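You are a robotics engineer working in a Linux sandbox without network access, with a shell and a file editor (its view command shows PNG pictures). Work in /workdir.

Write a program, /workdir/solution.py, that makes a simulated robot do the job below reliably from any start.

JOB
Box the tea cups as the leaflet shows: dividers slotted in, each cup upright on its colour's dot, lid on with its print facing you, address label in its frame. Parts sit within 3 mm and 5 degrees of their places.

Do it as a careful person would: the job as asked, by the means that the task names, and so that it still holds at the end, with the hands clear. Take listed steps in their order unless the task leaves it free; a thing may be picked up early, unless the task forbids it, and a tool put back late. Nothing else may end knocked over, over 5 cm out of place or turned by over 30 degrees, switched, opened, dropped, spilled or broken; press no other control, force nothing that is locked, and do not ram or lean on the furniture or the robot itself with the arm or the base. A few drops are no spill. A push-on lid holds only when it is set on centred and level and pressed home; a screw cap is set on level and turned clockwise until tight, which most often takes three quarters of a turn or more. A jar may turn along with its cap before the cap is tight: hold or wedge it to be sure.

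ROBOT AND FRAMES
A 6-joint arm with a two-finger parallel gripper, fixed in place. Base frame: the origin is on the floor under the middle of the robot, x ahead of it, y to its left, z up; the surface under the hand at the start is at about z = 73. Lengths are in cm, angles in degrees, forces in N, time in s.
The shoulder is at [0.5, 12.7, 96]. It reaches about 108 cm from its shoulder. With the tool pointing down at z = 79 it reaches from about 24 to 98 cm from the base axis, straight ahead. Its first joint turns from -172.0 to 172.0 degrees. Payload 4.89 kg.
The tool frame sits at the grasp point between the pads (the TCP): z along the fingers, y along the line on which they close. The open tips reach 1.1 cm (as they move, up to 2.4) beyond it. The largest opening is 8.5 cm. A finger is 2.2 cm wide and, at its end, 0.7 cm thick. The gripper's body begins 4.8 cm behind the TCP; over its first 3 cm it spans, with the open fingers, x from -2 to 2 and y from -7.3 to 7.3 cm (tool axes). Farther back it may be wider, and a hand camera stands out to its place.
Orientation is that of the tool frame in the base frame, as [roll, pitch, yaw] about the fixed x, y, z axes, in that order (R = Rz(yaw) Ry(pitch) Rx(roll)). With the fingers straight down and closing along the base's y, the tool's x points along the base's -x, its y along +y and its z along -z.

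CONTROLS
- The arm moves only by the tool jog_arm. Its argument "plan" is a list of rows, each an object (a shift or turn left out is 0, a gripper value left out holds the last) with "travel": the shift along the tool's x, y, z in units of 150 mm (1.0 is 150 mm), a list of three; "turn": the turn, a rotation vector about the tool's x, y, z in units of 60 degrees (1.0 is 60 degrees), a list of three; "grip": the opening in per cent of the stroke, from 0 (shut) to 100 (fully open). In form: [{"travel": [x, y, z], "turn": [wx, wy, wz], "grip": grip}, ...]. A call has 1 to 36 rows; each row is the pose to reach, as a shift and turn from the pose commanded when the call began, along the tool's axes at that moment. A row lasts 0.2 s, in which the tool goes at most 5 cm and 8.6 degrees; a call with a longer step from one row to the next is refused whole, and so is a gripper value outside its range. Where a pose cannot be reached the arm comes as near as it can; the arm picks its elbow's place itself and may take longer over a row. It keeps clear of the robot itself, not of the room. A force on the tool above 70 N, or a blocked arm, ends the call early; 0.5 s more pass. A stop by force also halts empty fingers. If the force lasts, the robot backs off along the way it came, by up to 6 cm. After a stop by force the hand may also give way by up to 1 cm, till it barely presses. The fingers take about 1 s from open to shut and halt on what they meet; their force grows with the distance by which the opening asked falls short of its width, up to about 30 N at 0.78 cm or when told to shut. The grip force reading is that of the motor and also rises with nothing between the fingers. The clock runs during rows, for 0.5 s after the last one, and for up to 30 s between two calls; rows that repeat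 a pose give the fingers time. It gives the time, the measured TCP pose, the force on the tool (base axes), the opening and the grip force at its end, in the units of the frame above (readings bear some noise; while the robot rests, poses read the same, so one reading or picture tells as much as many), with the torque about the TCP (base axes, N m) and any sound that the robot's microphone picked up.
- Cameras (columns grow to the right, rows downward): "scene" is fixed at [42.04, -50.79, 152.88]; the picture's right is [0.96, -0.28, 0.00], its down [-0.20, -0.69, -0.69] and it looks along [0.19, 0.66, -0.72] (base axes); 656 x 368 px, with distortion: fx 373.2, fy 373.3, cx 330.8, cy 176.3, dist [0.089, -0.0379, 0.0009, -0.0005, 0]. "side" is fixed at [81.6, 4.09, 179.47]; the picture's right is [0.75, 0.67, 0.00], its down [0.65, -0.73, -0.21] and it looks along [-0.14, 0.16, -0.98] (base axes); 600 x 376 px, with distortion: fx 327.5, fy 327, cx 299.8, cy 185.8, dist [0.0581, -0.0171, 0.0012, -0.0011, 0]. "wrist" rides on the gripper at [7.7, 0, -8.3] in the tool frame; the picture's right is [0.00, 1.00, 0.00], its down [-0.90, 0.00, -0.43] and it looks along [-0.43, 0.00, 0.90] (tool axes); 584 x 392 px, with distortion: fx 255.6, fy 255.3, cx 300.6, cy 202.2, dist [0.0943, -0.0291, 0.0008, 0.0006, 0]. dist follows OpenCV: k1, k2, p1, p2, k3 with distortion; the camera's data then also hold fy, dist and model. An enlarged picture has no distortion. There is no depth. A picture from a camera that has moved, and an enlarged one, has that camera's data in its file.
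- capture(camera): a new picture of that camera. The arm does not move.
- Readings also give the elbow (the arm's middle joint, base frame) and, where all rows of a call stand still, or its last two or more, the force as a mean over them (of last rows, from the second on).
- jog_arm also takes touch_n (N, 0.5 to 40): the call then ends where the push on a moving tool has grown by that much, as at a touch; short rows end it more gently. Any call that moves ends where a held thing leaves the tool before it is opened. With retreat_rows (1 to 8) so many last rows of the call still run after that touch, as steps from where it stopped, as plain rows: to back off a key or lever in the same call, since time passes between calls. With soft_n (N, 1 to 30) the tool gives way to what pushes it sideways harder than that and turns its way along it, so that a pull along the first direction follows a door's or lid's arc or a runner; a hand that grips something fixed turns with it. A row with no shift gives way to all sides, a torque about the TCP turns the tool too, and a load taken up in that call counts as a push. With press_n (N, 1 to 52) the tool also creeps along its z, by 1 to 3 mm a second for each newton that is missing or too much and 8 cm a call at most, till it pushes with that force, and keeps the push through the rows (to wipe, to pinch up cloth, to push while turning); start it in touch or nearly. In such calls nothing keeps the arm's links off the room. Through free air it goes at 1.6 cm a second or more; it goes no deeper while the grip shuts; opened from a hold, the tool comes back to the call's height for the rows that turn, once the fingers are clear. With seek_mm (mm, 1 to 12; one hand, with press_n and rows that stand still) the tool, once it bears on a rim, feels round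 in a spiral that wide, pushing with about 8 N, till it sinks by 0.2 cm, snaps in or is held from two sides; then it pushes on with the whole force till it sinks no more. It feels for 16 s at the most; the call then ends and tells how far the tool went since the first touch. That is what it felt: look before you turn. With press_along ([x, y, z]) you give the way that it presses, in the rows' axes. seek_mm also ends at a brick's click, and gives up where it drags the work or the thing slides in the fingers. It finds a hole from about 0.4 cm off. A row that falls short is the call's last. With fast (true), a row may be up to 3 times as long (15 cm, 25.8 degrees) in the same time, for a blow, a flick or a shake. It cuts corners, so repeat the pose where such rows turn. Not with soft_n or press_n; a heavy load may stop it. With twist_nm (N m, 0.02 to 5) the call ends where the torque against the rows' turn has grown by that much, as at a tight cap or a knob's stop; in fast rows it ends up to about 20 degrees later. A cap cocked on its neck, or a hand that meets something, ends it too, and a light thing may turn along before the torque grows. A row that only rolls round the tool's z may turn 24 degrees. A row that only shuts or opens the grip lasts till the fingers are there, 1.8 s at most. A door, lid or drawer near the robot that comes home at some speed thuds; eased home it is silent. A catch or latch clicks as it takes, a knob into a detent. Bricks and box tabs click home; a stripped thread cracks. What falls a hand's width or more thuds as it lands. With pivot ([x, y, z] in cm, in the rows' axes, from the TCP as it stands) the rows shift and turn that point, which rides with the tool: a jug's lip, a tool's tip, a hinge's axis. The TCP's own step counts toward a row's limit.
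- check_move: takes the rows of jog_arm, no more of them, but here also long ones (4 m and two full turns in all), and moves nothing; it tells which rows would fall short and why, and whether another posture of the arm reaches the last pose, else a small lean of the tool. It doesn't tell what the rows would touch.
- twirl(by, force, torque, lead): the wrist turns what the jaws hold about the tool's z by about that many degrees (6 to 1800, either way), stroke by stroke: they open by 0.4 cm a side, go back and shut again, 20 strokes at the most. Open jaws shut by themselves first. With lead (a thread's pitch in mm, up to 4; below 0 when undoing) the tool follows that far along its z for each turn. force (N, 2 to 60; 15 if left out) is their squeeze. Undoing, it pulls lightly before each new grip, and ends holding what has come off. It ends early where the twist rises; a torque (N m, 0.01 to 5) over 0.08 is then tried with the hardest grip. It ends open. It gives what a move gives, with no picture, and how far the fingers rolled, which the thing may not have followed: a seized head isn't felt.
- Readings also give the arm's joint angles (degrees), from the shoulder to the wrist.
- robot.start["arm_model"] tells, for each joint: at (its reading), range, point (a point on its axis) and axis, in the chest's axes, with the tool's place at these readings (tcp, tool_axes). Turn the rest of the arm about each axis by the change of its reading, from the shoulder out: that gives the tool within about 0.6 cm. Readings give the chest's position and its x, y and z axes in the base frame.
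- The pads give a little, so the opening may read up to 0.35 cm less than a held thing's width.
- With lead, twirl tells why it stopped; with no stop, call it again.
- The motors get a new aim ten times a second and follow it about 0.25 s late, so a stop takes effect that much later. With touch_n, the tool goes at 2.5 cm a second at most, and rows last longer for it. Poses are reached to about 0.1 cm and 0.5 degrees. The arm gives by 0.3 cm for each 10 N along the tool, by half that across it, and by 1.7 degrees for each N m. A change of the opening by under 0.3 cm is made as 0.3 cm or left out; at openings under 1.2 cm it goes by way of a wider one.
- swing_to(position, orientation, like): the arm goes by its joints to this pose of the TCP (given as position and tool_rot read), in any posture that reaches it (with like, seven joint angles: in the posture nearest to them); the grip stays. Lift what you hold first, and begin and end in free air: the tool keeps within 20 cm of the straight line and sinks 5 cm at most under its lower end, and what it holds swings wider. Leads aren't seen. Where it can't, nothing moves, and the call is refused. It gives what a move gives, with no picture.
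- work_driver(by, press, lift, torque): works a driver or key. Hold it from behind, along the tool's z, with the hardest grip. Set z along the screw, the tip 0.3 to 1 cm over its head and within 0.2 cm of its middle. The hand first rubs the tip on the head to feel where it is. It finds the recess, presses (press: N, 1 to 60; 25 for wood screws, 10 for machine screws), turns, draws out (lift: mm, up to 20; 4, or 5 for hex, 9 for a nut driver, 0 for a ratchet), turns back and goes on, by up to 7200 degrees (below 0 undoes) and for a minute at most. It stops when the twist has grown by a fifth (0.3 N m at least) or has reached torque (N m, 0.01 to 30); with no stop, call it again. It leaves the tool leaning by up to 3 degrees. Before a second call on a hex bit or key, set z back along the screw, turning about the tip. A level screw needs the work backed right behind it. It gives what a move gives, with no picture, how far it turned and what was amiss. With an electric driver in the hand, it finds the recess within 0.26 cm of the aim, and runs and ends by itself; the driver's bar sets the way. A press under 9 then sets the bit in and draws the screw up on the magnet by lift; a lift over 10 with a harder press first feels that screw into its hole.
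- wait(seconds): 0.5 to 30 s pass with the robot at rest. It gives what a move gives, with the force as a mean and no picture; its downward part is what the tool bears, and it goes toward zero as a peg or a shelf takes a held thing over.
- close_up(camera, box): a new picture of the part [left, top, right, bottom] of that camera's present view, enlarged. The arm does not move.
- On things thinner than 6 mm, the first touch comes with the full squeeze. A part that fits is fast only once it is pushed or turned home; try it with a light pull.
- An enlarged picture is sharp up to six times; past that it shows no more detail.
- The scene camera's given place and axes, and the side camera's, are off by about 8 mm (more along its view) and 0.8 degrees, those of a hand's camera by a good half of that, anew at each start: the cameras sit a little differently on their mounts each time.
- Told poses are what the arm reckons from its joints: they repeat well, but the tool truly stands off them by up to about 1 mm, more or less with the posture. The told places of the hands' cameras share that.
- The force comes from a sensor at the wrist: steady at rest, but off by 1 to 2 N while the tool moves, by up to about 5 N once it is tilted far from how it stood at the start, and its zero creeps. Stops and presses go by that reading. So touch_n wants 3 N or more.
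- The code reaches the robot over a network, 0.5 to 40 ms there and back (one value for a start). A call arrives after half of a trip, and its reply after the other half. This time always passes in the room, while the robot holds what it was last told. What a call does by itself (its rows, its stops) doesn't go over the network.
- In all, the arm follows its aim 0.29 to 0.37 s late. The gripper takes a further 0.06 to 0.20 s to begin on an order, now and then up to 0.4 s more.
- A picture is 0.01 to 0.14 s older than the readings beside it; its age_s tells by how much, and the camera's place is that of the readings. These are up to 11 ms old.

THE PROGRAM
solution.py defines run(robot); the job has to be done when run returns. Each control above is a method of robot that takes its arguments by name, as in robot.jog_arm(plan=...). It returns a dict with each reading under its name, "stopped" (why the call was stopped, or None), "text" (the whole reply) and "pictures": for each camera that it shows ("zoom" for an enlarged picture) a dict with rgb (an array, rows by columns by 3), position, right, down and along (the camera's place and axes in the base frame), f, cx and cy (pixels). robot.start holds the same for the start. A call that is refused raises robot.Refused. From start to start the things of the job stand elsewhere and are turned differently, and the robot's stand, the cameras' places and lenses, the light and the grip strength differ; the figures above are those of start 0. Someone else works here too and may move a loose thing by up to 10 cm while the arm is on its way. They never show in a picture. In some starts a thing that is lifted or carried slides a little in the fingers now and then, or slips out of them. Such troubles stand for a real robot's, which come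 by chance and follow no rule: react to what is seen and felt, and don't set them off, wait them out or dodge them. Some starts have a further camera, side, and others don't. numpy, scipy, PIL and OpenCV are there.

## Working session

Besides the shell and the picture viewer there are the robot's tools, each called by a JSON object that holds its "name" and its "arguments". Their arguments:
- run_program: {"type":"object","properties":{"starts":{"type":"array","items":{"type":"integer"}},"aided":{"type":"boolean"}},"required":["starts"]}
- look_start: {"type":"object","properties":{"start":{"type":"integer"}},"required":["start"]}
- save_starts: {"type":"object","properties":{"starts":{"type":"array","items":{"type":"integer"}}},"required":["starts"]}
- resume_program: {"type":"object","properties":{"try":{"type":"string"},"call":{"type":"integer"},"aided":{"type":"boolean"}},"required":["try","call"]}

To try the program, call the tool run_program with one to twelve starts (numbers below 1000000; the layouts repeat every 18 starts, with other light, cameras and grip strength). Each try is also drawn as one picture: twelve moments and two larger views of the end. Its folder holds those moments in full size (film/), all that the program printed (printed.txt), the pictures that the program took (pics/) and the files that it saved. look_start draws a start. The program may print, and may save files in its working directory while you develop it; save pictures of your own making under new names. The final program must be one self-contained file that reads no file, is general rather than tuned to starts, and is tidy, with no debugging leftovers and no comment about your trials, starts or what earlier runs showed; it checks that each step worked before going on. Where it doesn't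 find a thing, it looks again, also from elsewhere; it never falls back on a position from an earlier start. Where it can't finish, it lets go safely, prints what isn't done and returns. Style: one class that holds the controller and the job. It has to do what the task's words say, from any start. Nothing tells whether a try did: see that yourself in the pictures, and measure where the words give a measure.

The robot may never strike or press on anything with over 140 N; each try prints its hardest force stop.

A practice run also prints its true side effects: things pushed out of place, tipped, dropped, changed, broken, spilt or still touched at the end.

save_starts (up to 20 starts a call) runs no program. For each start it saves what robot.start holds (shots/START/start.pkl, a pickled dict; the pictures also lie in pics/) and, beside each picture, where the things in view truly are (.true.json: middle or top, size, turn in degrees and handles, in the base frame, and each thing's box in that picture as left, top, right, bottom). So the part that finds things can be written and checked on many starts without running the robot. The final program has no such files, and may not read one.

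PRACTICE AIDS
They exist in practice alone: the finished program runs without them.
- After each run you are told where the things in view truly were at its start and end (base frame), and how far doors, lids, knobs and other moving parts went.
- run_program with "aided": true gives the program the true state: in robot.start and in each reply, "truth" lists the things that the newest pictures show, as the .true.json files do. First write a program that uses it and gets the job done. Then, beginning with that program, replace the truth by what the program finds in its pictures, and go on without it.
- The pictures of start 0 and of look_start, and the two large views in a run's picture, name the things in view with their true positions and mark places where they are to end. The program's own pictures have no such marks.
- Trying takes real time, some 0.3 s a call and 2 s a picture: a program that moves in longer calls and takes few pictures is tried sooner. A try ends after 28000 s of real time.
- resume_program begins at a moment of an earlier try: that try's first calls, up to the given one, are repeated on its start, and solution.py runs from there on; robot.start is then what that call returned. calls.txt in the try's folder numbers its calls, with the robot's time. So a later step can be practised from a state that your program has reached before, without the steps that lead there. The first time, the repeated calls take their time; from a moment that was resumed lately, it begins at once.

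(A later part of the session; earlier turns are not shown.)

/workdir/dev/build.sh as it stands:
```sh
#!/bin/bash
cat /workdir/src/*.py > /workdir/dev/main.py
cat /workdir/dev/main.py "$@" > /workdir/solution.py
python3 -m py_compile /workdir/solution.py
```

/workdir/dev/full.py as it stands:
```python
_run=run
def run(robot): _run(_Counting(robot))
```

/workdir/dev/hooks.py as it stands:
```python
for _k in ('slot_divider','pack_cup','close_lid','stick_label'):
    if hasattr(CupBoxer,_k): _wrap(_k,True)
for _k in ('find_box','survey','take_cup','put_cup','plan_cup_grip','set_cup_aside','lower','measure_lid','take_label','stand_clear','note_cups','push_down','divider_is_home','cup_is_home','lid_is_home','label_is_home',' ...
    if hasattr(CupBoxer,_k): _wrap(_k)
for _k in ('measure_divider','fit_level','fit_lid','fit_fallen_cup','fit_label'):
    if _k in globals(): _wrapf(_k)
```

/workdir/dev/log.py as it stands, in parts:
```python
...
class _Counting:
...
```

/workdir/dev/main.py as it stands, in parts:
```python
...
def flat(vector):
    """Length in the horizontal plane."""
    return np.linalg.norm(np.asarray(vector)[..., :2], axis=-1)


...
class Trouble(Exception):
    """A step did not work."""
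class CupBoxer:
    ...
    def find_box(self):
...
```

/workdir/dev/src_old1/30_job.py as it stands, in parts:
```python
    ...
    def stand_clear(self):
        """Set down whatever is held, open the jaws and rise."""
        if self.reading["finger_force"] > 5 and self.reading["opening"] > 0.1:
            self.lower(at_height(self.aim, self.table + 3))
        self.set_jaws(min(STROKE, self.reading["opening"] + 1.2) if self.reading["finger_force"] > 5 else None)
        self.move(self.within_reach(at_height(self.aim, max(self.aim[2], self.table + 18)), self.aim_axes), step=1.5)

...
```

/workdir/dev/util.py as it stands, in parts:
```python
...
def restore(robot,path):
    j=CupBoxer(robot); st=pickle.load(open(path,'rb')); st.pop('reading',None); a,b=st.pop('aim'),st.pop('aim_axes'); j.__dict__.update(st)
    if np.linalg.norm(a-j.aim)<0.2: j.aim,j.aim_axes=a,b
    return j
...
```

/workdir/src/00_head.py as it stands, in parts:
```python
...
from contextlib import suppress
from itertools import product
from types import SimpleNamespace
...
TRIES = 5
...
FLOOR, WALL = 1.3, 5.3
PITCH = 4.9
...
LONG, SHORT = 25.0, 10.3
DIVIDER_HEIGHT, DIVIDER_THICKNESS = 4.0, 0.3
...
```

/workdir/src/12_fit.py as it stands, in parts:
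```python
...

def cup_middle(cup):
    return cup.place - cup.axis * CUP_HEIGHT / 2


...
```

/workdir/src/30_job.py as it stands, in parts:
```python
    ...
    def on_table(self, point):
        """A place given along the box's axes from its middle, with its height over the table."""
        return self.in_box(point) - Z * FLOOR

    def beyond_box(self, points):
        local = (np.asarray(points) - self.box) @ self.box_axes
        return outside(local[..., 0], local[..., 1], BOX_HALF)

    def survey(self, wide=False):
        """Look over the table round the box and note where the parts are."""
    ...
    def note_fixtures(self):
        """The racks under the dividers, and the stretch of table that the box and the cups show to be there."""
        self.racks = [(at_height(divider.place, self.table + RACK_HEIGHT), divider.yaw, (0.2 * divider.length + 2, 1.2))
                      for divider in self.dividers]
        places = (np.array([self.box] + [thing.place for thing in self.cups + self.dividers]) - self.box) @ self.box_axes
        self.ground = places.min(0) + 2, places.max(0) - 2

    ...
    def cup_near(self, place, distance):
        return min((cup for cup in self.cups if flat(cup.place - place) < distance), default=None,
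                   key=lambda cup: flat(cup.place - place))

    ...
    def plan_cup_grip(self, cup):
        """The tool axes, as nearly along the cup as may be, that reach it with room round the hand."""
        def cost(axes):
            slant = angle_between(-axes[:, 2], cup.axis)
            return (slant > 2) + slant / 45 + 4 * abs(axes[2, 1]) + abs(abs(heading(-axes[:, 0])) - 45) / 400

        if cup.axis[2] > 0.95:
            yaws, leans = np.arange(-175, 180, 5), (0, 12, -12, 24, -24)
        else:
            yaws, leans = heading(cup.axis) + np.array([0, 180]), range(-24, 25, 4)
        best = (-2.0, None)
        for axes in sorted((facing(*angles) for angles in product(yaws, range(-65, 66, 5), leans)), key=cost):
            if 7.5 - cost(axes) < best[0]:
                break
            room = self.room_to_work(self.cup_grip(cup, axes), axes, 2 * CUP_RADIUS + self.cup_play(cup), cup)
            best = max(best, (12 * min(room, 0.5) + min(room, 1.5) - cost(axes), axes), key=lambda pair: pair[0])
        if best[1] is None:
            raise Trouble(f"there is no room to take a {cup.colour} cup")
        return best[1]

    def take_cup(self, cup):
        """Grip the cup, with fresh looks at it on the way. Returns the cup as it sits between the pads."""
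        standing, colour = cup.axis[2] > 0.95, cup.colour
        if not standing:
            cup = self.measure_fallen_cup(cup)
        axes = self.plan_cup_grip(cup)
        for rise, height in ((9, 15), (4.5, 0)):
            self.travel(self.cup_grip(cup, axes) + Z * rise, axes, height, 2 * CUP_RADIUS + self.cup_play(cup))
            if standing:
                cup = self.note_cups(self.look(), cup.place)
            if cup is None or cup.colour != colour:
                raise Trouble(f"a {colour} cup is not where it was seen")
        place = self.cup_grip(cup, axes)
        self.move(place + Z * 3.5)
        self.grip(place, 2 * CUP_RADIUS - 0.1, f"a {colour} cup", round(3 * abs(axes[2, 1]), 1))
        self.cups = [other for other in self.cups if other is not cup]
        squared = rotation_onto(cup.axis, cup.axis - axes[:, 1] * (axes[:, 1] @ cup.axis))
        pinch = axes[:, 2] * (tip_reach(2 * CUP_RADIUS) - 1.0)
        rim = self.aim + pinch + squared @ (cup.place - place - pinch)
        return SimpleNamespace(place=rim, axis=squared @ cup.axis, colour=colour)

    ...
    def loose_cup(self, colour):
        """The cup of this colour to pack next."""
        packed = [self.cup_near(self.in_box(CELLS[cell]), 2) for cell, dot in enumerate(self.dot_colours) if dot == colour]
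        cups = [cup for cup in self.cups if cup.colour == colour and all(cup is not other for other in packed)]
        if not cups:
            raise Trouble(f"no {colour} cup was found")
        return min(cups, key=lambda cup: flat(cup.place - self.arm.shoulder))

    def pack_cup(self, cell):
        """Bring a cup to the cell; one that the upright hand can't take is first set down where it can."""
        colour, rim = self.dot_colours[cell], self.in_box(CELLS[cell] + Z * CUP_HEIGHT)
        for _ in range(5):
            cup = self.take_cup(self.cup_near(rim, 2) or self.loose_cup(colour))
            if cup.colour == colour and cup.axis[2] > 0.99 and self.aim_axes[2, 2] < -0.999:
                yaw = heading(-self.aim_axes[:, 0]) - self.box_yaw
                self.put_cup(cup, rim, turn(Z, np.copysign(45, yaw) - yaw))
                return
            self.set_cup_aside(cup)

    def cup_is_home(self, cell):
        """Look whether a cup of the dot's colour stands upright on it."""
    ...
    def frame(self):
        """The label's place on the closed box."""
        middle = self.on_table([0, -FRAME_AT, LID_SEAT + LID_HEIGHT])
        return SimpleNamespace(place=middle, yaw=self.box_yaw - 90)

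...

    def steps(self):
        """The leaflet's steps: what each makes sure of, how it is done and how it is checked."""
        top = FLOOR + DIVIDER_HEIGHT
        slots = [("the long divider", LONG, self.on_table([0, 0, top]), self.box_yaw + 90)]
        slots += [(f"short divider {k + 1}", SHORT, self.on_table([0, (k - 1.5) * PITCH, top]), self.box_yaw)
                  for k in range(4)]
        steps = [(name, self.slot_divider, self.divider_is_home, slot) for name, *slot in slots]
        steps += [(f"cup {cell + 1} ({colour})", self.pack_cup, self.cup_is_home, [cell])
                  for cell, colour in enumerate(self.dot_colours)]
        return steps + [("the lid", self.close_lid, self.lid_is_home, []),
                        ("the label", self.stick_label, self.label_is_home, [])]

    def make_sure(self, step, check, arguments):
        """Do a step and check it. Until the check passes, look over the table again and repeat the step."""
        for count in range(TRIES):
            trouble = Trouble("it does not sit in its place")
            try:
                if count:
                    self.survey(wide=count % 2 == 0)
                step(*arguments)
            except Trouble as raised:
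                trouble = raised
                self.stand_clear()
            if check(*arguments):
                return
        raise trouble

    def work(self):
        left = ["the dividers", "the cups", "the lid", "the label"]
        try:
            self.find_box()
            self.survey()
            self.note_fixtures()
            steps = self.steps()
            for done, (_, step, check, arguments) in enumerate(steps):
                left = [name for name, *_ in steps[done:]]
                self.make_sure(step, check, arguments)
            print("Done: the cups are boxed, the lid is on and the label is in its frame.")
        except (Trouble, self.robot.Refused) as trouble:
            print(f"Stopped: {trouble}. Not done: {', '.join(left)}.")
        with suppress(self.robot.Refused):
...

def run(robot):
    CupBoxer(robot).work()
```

```bash
cd /workdir && python3 - <<'EOF'
p='src/30_job.py'; s=open(p).read()
s=s.replace('''        return min(cups, key=lambda cup: flat(cup.place - self.arm.shoulder))
''','''        return min(cups, key=lambda cup: (not upright(cup), flat(cup.place - self.arm.shoulder)))
''')
s=s.replace('''            cup = self.take_cup(self.cup_near(rim, 2) or self.loose_cup(colour))
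''','''            on_box = next((cup for cup in self.cups if not upright(cup) and self.beyond_box(cup_middle(cup)) < 1), None)
            cup = self.take_cup(on_box or self.cup_near(rim, 2) or self.loose_cup(colour))
''')
s=s.replace("if cup.axis[2] > 0.95:","if upright(cup):").replace("standing, colour = cup.axis[2] > 0.95, cup.colour","standing, colour = upright(cup), cup.colour")
a=s.index('    def steps(self):'); b=s.index('def run(robot):')
s=s[:a]+'''    def steps(self):
        """The leaflet's steps, each a list of parts with how the part is put in and how that is checked."""
        def part(name, put, check, *arguments):
            return SimpleNamespace(name=name, put=partial(put, *arguments), check=partial(check, *arguments), tries=0)

        def divider(name, length, y, yaw):
            top = self.on_table([0, y, FLOOR + DIVIDER_HEIGHT])
            return part(name, self.slot_divider, self.divider_is_home, length, top, self.box_yaw + yaw)

        cups = [part(f"cup {cell + 1} ({colour})", self.pack_cup, self.cup_is_home, cell)
                for cell, colour in enumerate(self.dot_colours)]
        return [[divider("the long divider", LONG, 0, 90)],
                [divider(f"short divider {k + 1}", SHORT, (k - 1.5) * PITCH, 0) for k in range(4)],
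                cups[:5], cups[5:],
                [part("the lid", self.close_lid, self.lid_is_home)],
                [part("the label", self.stick_label, self.label_is_home)]]

    def complete(self, parts):
        """Put in the parts of one step and strike them off. One that fails its check gets another turn at the end."""
        while parts:
            part = parts[0]
            trouble = Trouble(f"{part.name} does not sit in its place")
            try:
                part.put()
            except Trouble as raised:
                trouble = raised
                self.stand_clear()
            with suppress(Trouble):
                if part.check():
                    parts.pop(0)
                    continue
            part.tries += 1
            if part.tries == TRIES:
                raise trouble
            parts.append(parts.pop(0))
            self.survey(wide=part.tries % 2 == 0)

    def work(self):
        steps = []
        try:
            self.find_box()
            self.survey()
            self.note_fixtures()
            steps = self.steps()
            for parts in steps:
                self.complete(parts)
            print("Done: the cups are boxed, the lid is on and the label is in its frame.")
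        except (Trouble, self.robot.Refused) as trouble:
            left = ", ".join(part.name for parts in steps for part in parts)
            print(f"Stopped: {trouble}. Not done: {left or 'the dividers, the cups, the lid, the label'}.")
        with suppress(self.robot.Refused):
            self.stand_clear()


'''+s[b:]
open(p,'w').write(s)
p='src/00_head.py'; s=open(p).read()
s=s.replace('from itertools import product','from functools import partial\nfrom itertools import product'); open(p,'w').write(s)
p='src/12_fit.py'; s=open(p).read()
s=s.replace('''def cup_middle(cup):''','''def upright(cup):
    return cup.axis[2] > 0.95


def cup_middle(cup):'''); open(p,'w').write(s)
EOF
cat > dev/l1.py <<'EOF'
def run(robot):
    cases=[('018_start0',280,271,5),('018_start12',182,173,4),('018_start4',284,275,8)]
    def tm(c): return [float(l.split()[1]) for l in open('/workdir/runs/%s/calls.txt'%c[0]) if l.startswith('%d '%c[1])][0]
    run_,n,st,cell=min(cases,key=lambda c:abs(tm(c)-robot.start['t']))
    j=restore(_Counting(robot,n),'/workdir/runs/%s/state%d.pkl'%(run_,st))
    j.stand_clear(); j.cup_is_home(cell); j.survey()
    j.loose_cup=lambda colour,f=j.loose_cup: next((c for c in j.cups if not upright(c)),None) or f(colour)
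    try:
        j.complete([sum(j.steps()[2:4],[])[cell]]); print('done')
    except Trouble as e: print('stopped',e)
EOF
dev/build.sh dev/log.py dev/util.py dev/l1.py
```

```text
(no output)
```

{"name": "resume_program", "arguments": {"try": "018_start0", "call": 280}}

```text
start 0: the program crashed; ended at 556 s after 20 calls; force stops 0; side effects: none; picture: runs/029_start0/film.png
truly, at the start (base frame, cm): long divider middle [55.0, 18.0, 75.5], turned -90.0 degrees; short divider middle [67.5, -12.0, 75.5], turned -90.0 degrees; short divider middle [72.0, -12.0, 75.5], turned -90.0 degrees; short divider middle [76.5, -12.0, 75.5], turned -90.0 degrees; short divider middle [81.0, -12.0, 75.5], turned -90.0 degrees; blue tea cup middle [61.6, 8.8, 76.1], turned 17.0 degrees; green tea cup middle [62.6, 32.5, 76.1], turned -168.0 degrees; yellow tea cup middle [60.2, 24.6, 76.1], turned 45.0 degrees; red tea cup middle [54.4, 36.4, 76.1], turned -79.0 degrees; white tea cup middle [67.7, 50.1, 76.1], turned 64.0 degrees; yellow tea cup middle [71.0, 30.6, 76.1], turned 104.0 degrees; red tea cup middle [48.1, 27.6, 76.1], turned -131.0 degrees; white tea cup middle [88.9, 45.8, 76.1], turned -142.0 degrees; blue tea cup middle [59.2, 45.9, 76.1], turned 154.0 degrees; green tea cup middle [80.8, 34.0, 76.1], turned -167.0 degrees; gift box lid middle [55.2, -13.0, 77.8], turned -84.0 degrees
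truly, at the end (base frame, cm): long divider middle [72.4, 12.1, 76.2], turned -90.0 degrees; short divider middle [72.5, 4.7, 76.2], turned 0.0 degrees; short divider middle [72.5, 9.7, 76.2], turned 0.0 degrees; short divider middle [72.4, 19.4, 76.2], turned 0.0 degrees; short divider middle [72.5, 14.6, 76.2], turned 0.0 degrees; blue tea cup middle [74.9, 7.3, 77.3], turned -4.0 degrees; green tea cup middle [74.9, 2.3, 77.3], turned -168.0 degrees; yellow tea cup middle [74.9, 22.0, 77.3], turned 45.0 degrees; red tea cup middle [54.4, 36.4, 76.1], turned -79.0 degrees; white tea cup middle [74.9, 12.1, 77.3], turned 63.0 degrees; yellow tea cup middle [71.0, 30.6, 76.1], turned 104.0 degrees; red tea cup middle [74.9, 17.1, 77.3], turned -131.0 degrees; white tea cup middle [91.0, 40.2, 75.0], turned -154.0 degrees; blue tea cup middle [59.2, 45.9, 76.1], turned 154.0 degrees; gift box lid middle [55.2, -13.0, 77.8], turned -84.0 degrees; white address label middle [76.0, -23.2, 76.5], turned 0.0 degrees
!! not home cup_is_home #284
Traceback (most recent call last):
  File "solution.py", line 1521, in run
    j.complete([sum(j.steps()[2:4],[])[cell]]); print('done')
    ~~~~~~~~~~^^^^^^^^^^^^^^^^^^^^^^^^^^^^^^^^
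  File "solution.py", line 1393, in complete
    part.put()
    ~~~~~~~~^^
  File "solution.py", line 1453, in g
    if save: pickle.dump({k:v for k,v in vars(s).items() if k not in ('robot','views')},open('state%d.pkl'%s.robot.n,'wb'))
             ~~~~~~~~~~~^^^^^^^^^^^^^^^^^^^^^^^^^^^^^^^^^^^^^^^^^^^^^^^^^^^^^^^^^^^^^^^^^^^^^^^^^^^^^^^^^^^^^^^^^^^^^^^^^^^
AttributeError: Can't get local object 'run.<locals>.<lambda>'
```

{"name": "resume_program", "arguments": {"try": "018_start12", "call": 182}}

```text
start 12: the program crashed; ended at 404 s after 20 calls; force stops 0; side effects: none; picture: runs/030_start12/film.png
truly, at the start (base frame, cm): long divider middle [70.0, 28.0, 75.5], turned -90.0 degrees; short divider middle [82.5, -2.0, 75.5], turned -90.0 degrees; short divider middle [87.0, -2.0, 75.5], turned -90.0 degrees; short divider middle [91.5, -2.0, 75.5], turned -90.0 degrees; short divider middle [96.0, -2.0, 75.5], turned -90.0 degrees; blue tea cup middle [76.9, 20.2, 76.1], turned -165.0 degrees; green tea cup middle [76.2, 51.7, 76.1], turned 70.0 degrees; yellow tea cup middle [63.0, 55.9, 76.1], turned 158.0 degrees; red tea cup middle [62.8, 43.3, 76.1], turned -25.0 degrees; white tea cup middle [65.5, 33.1, 76.1], turned 45.0 degrees; yellow tea cup middle [89.7, 42.5, 76.1], turned 167.0 degrees; red tea cup middle [70.5, 58.5, 76.1], turned 92.0 degrees; white tea cup middle [78.1, 59.5, 76.1], turned 177.0 degrees; blue tea cup middle [90.5, 57.2, 76.1], turned 50.0 degrees; green tea cup middle [69.8, 52.3, 76.1], turned 7.0 degrees; gift box lid middle [72.1, 0.2, 77.8], turned -94.0 degrees
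truly, at the end (base frame, cm): long divider middle [87.6, 22.0, 76.2], turned -90.0 degrees; short divider middle [87.6, 29.4, 76.2], turned 0.0 degrees; short divider middle [87.6, 19.6, 76.2], turned 0.0 degrees; short divider middle [87.6, 14.6, 76.2], turned 0.0 degrees; short divider middle [87.5, 24.5, 76.2], turned 0.0 degrees; blue tea cup middle [89.9, 17.2, 77.3], turned 165.0 degrees; green tea cup middle [76.2, 51.7, 76.1], turned 70.0 degrees; yellow tea cup middle [68.8, 52.5, 75.0], turned -116.0 degrees; red tea cup middle [90.0, 26.9, 77.3], turned -25.0 degrees; white tea cup middle [90.0, 22.1, 77.3], turned 51.0 degrees; yellow tea cup middle [89.7, 42.5, 76.1], turned 167.0 degrees; red tea cup middle [70.5, 58.5, 76.1], turned 92.0 degrees; white tea cup middle [78.1, 59.5, 76.1], turned 177.0 degrees; blue tea cup middle [90.5, 57.2, 76.1], turned 50.0 degrees; green tea cup middle [89.9, 12.3, 77.3], turned 17.0 degrees; gift box lid middle [72.1, 0.2, 77.8], turned -94.0 degrees
!! not home cup_is_home #186
Traceback (most recent call last):
  File "solution.py", line 1521, in run
    j.complete([sum(j.steps()[2:4],[])[cell]]); print('done')
    ~~~~~~~~~~^^^^^^^^^^^^^^^^^^^^^^^^^^^^^^^^
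  File "solution.py", line 1393, in complete
    part.put()
    ~~~~~~~~^^
  File "solution.py", line 1453, in g
    if save: pickle.dump({k:v for k,v in vars(s).items() if k not in ('robot','views')},open('state%d.pkl'%s.robot.n,'wb'))
             ~~~~~~~~~~~^^^^^^^^^^^^^^^^^^^^^^^^^^^^^^^^^^^^^^^^^^^^^^^^^^^^^^^^^^^^^^^^^^^^^^^^^^^^^^^^^^^^^^^^^^^^^^^^^^^
AttributeError: Can't get local object 'run.<locals>.<lambda>'
```

```bash
cd /workdir && sed -i 's/    j.loose_cup=lambda colour,f=j.loose_cup: next((c for c in j.cups if not upright(c)),None) or f(colour)/    CupBoxer.loose_cup=lambda s,colour,f=CupBoxer.loose_cup: next((c for c in s.cups if not upright(c)),None) or f(s,colour)/' dev/l1.py && dev/build.sh dev/log.py dev/util.py dev/l1.py
```

```text
(no output)
```

{"name": "resume_program", "arguments": {"try": "018_start0", "call": 280}}

```text
start 0: the program ran to its end; ended at 694 s after 70 calls; force stops 0; side effects: none; picture: runs/031_start0/film.png
truly, at the start (base frame, cm): long divider middle [55.0, 18.0, 75.5], turned -90.0 degrees; short divider middle [67.5, -12.0, 75.5], turned -90.0 degrees; short divider middle [72.0, -12.0, 75.5], turned -90.0 degrees; short divider middle [76.5, -12.0, 75.5], turned -90.0 degrees; short divider middle [81.0, -12.0, 75.5], turned -90.0 degrees; blue tea cup middle [61.6, 8.8, 76.1], turned 17.0 degrees; green tea cup middle [62.6, 32.5, 76.1], turned -168.0 degrees; yellow tea cup middle [60.2, 24.6, 76.1], turned 45.0 degrees; red tea cup middle [54.4, 36.4, 76.1], turned -79.0 degrees; white tea cup middle [67.7, 50.1, 76.1], turned 64.0 degrees; yellow tea cup middle [71.0, 30.6, 76.1], turned 104.0 degrees; red tea cup middle [48.1, 27.6, 76.1], turned -131.0 degrees; white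 tea cup middle [88.9, 45.8, 76.1], turned -142.0 degrees; blue tea cup middle [59.2, 45.9, 76.1], turned 154.0 degrees; green tea cup middle [80.8, 34.0, 76.1], turned -167.0 degrees; gift box lid middle [55.2, -13.0, 77.8], turned -84.0 degrees
truly, at the end (base frame, cm): long divider middle [72.4, 12.1, 76.2], turned -90.0 degrees; short divider middle [72.5, 4.7, 76.2], turned 0.0 degrees; short divider middle [72.5, 9.7, 76.2], turned 0.0 degrees; short divider middle [72.4, 19.4, 76.2], turned 0.0 degrees; short divider middle [72.5, 14.6, 76.2], turned 0.0 degrees; blue tea cup middle [74.9, 7.3, 77.3], turned -4.0 degrees; green tea cup middle [74.9, 2.3, 77.3], turned -168.0 degrees; yellow tea cup middle [74.9, 22.0, 77.3], turned 45.0 degrees; red tea cup middle [54.4, 36.4, 76.1], turned -79.0 degrees; white tea cup middle [74.9, 12.1, 77.3], turned 63.0 degrees; yellow tea cup middle [71.0, 30.6, 76.1], turned 104.0 degrees; red tea cup middle [74.9, 17.1, 77.3], turned -131.0 degrees; white tea cup middle [70.0, 2.4, 77.3], turned -99.0 degrees; blue tea cup middle [59.2, 45.9, 76.1], turned 154.0 degrees; green tea cup middle [80.8, 34.0, 76.1], turned -167.0 degrees; gift box lid middle [55.2, -13.0, 77.8], turned -84.0 degrees
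!! not home cup_is_home #284
done
```

{"name": "resume_program", "arguments": {"try": "018_start12", "call": 182}}

```text
start 12: the program ran to its end; ended at 481 s after 50 calls; force stops 0; side effects: none; picture: runs/032_start12/film.png
truly, at the start (base frame, cm): long divider middle [70.0, 28.0, 75.5], turned -90.0 degrees; short divider middle [82.5, -2.0, 75.5], turned -90.0 degrees; short divider middle [87.0, -2.0, 75.5], turned -90.0 degrees; short divider middle [91.5, -2.0, 75.5], turned -90.0 degrees; short divider middle [96.0, -2.0, 75.5], turned -90.0 degrees; blue tea cup middle [76.9, 20.2, 76.1], turned -165.0 degrees; green tea cup middle [76.2, 51.7, 76.1], turned 70.0 degrees; yellow tea cup middle [63.0, 55.9, 76.1], turned 158.0 degrees; red tea cup middle [62.8, 43.3, 76.1], turned -25.0 degrees; white tea cup middle [65.5, 33.1, 76.1], turned 45.0 degrees; yellow tea cup middle [89.7, 42.5, 76.1], turned 167.0 degrees; red tea cup middle [70.5, 58.5, 76.1], turned 92.0 degrees; white tea cup middle [78.1, 59.5, 76.1], turned 177.0 degrees; blue tea cup middle [90.5, 57.2, 76.1], turned 50.0 degrees; green tea cup middle [69.8, 52.3, 76.1], turned 7.0 degrees; gift box lid middle [72.1, 0.2, 77.8], turned -94.0 degrees
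truly, at the end (base frame, cm): long divider middle [87.6, 22.0, 76.2], turned -90.0 degrees; short divider middle [87.6, 29.4, 76.2], turned 0.0 degrees; short divider middle [87.6, 19.6, 76.2], turned 0.0 degrees; short divider middle [87.6, 14.6, 76.2], turned 0.0 degrees; short divider middle [87.5, 24.5, 76.2], turned 0.0 degrees; blue tea cup middle [89.9, 17.2, 77.3], turned 165.0 degrees; green tea cup middle [76.2, 51.7, 76.1], turned 70.0 degrees; yellow tea cup middle [90.0, 31.9, 77.3], turned 171.0 degrees; red tea cup middle [90.0, 26.9, 77.3], turned -25.0 degrees; white tea cup middle [90.0, 22.1, 77.3], turned 51.0 degrees; yellow tea cup middle [89.7, 42.5, 76.1], turned 167.0 degrees; red tea cup middle [70.5, 58.5, 76.1], turned 92.0 degrees; white tea cup middle [78.1, 59.5, 76.1], turned 177.0 degrees; blue tea cup middle [90.5, 57.2, 76.1], turned 50.0 degrees; green tea cup middle [89.9, 12.3, 77.3], turned 17.0 degrees; gift box lid middle [72.1, 0.2, 77.8], turned -94.0 degrees
!! not home cup_is_home #186
done
```

```bash
cd /workdir && sed -i "s/'label_miss')/'label_miss','lay_label')/" dev/hooks.py && dev/build.sh dev/log.py dev/full.py
```

```text
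(no output)
```

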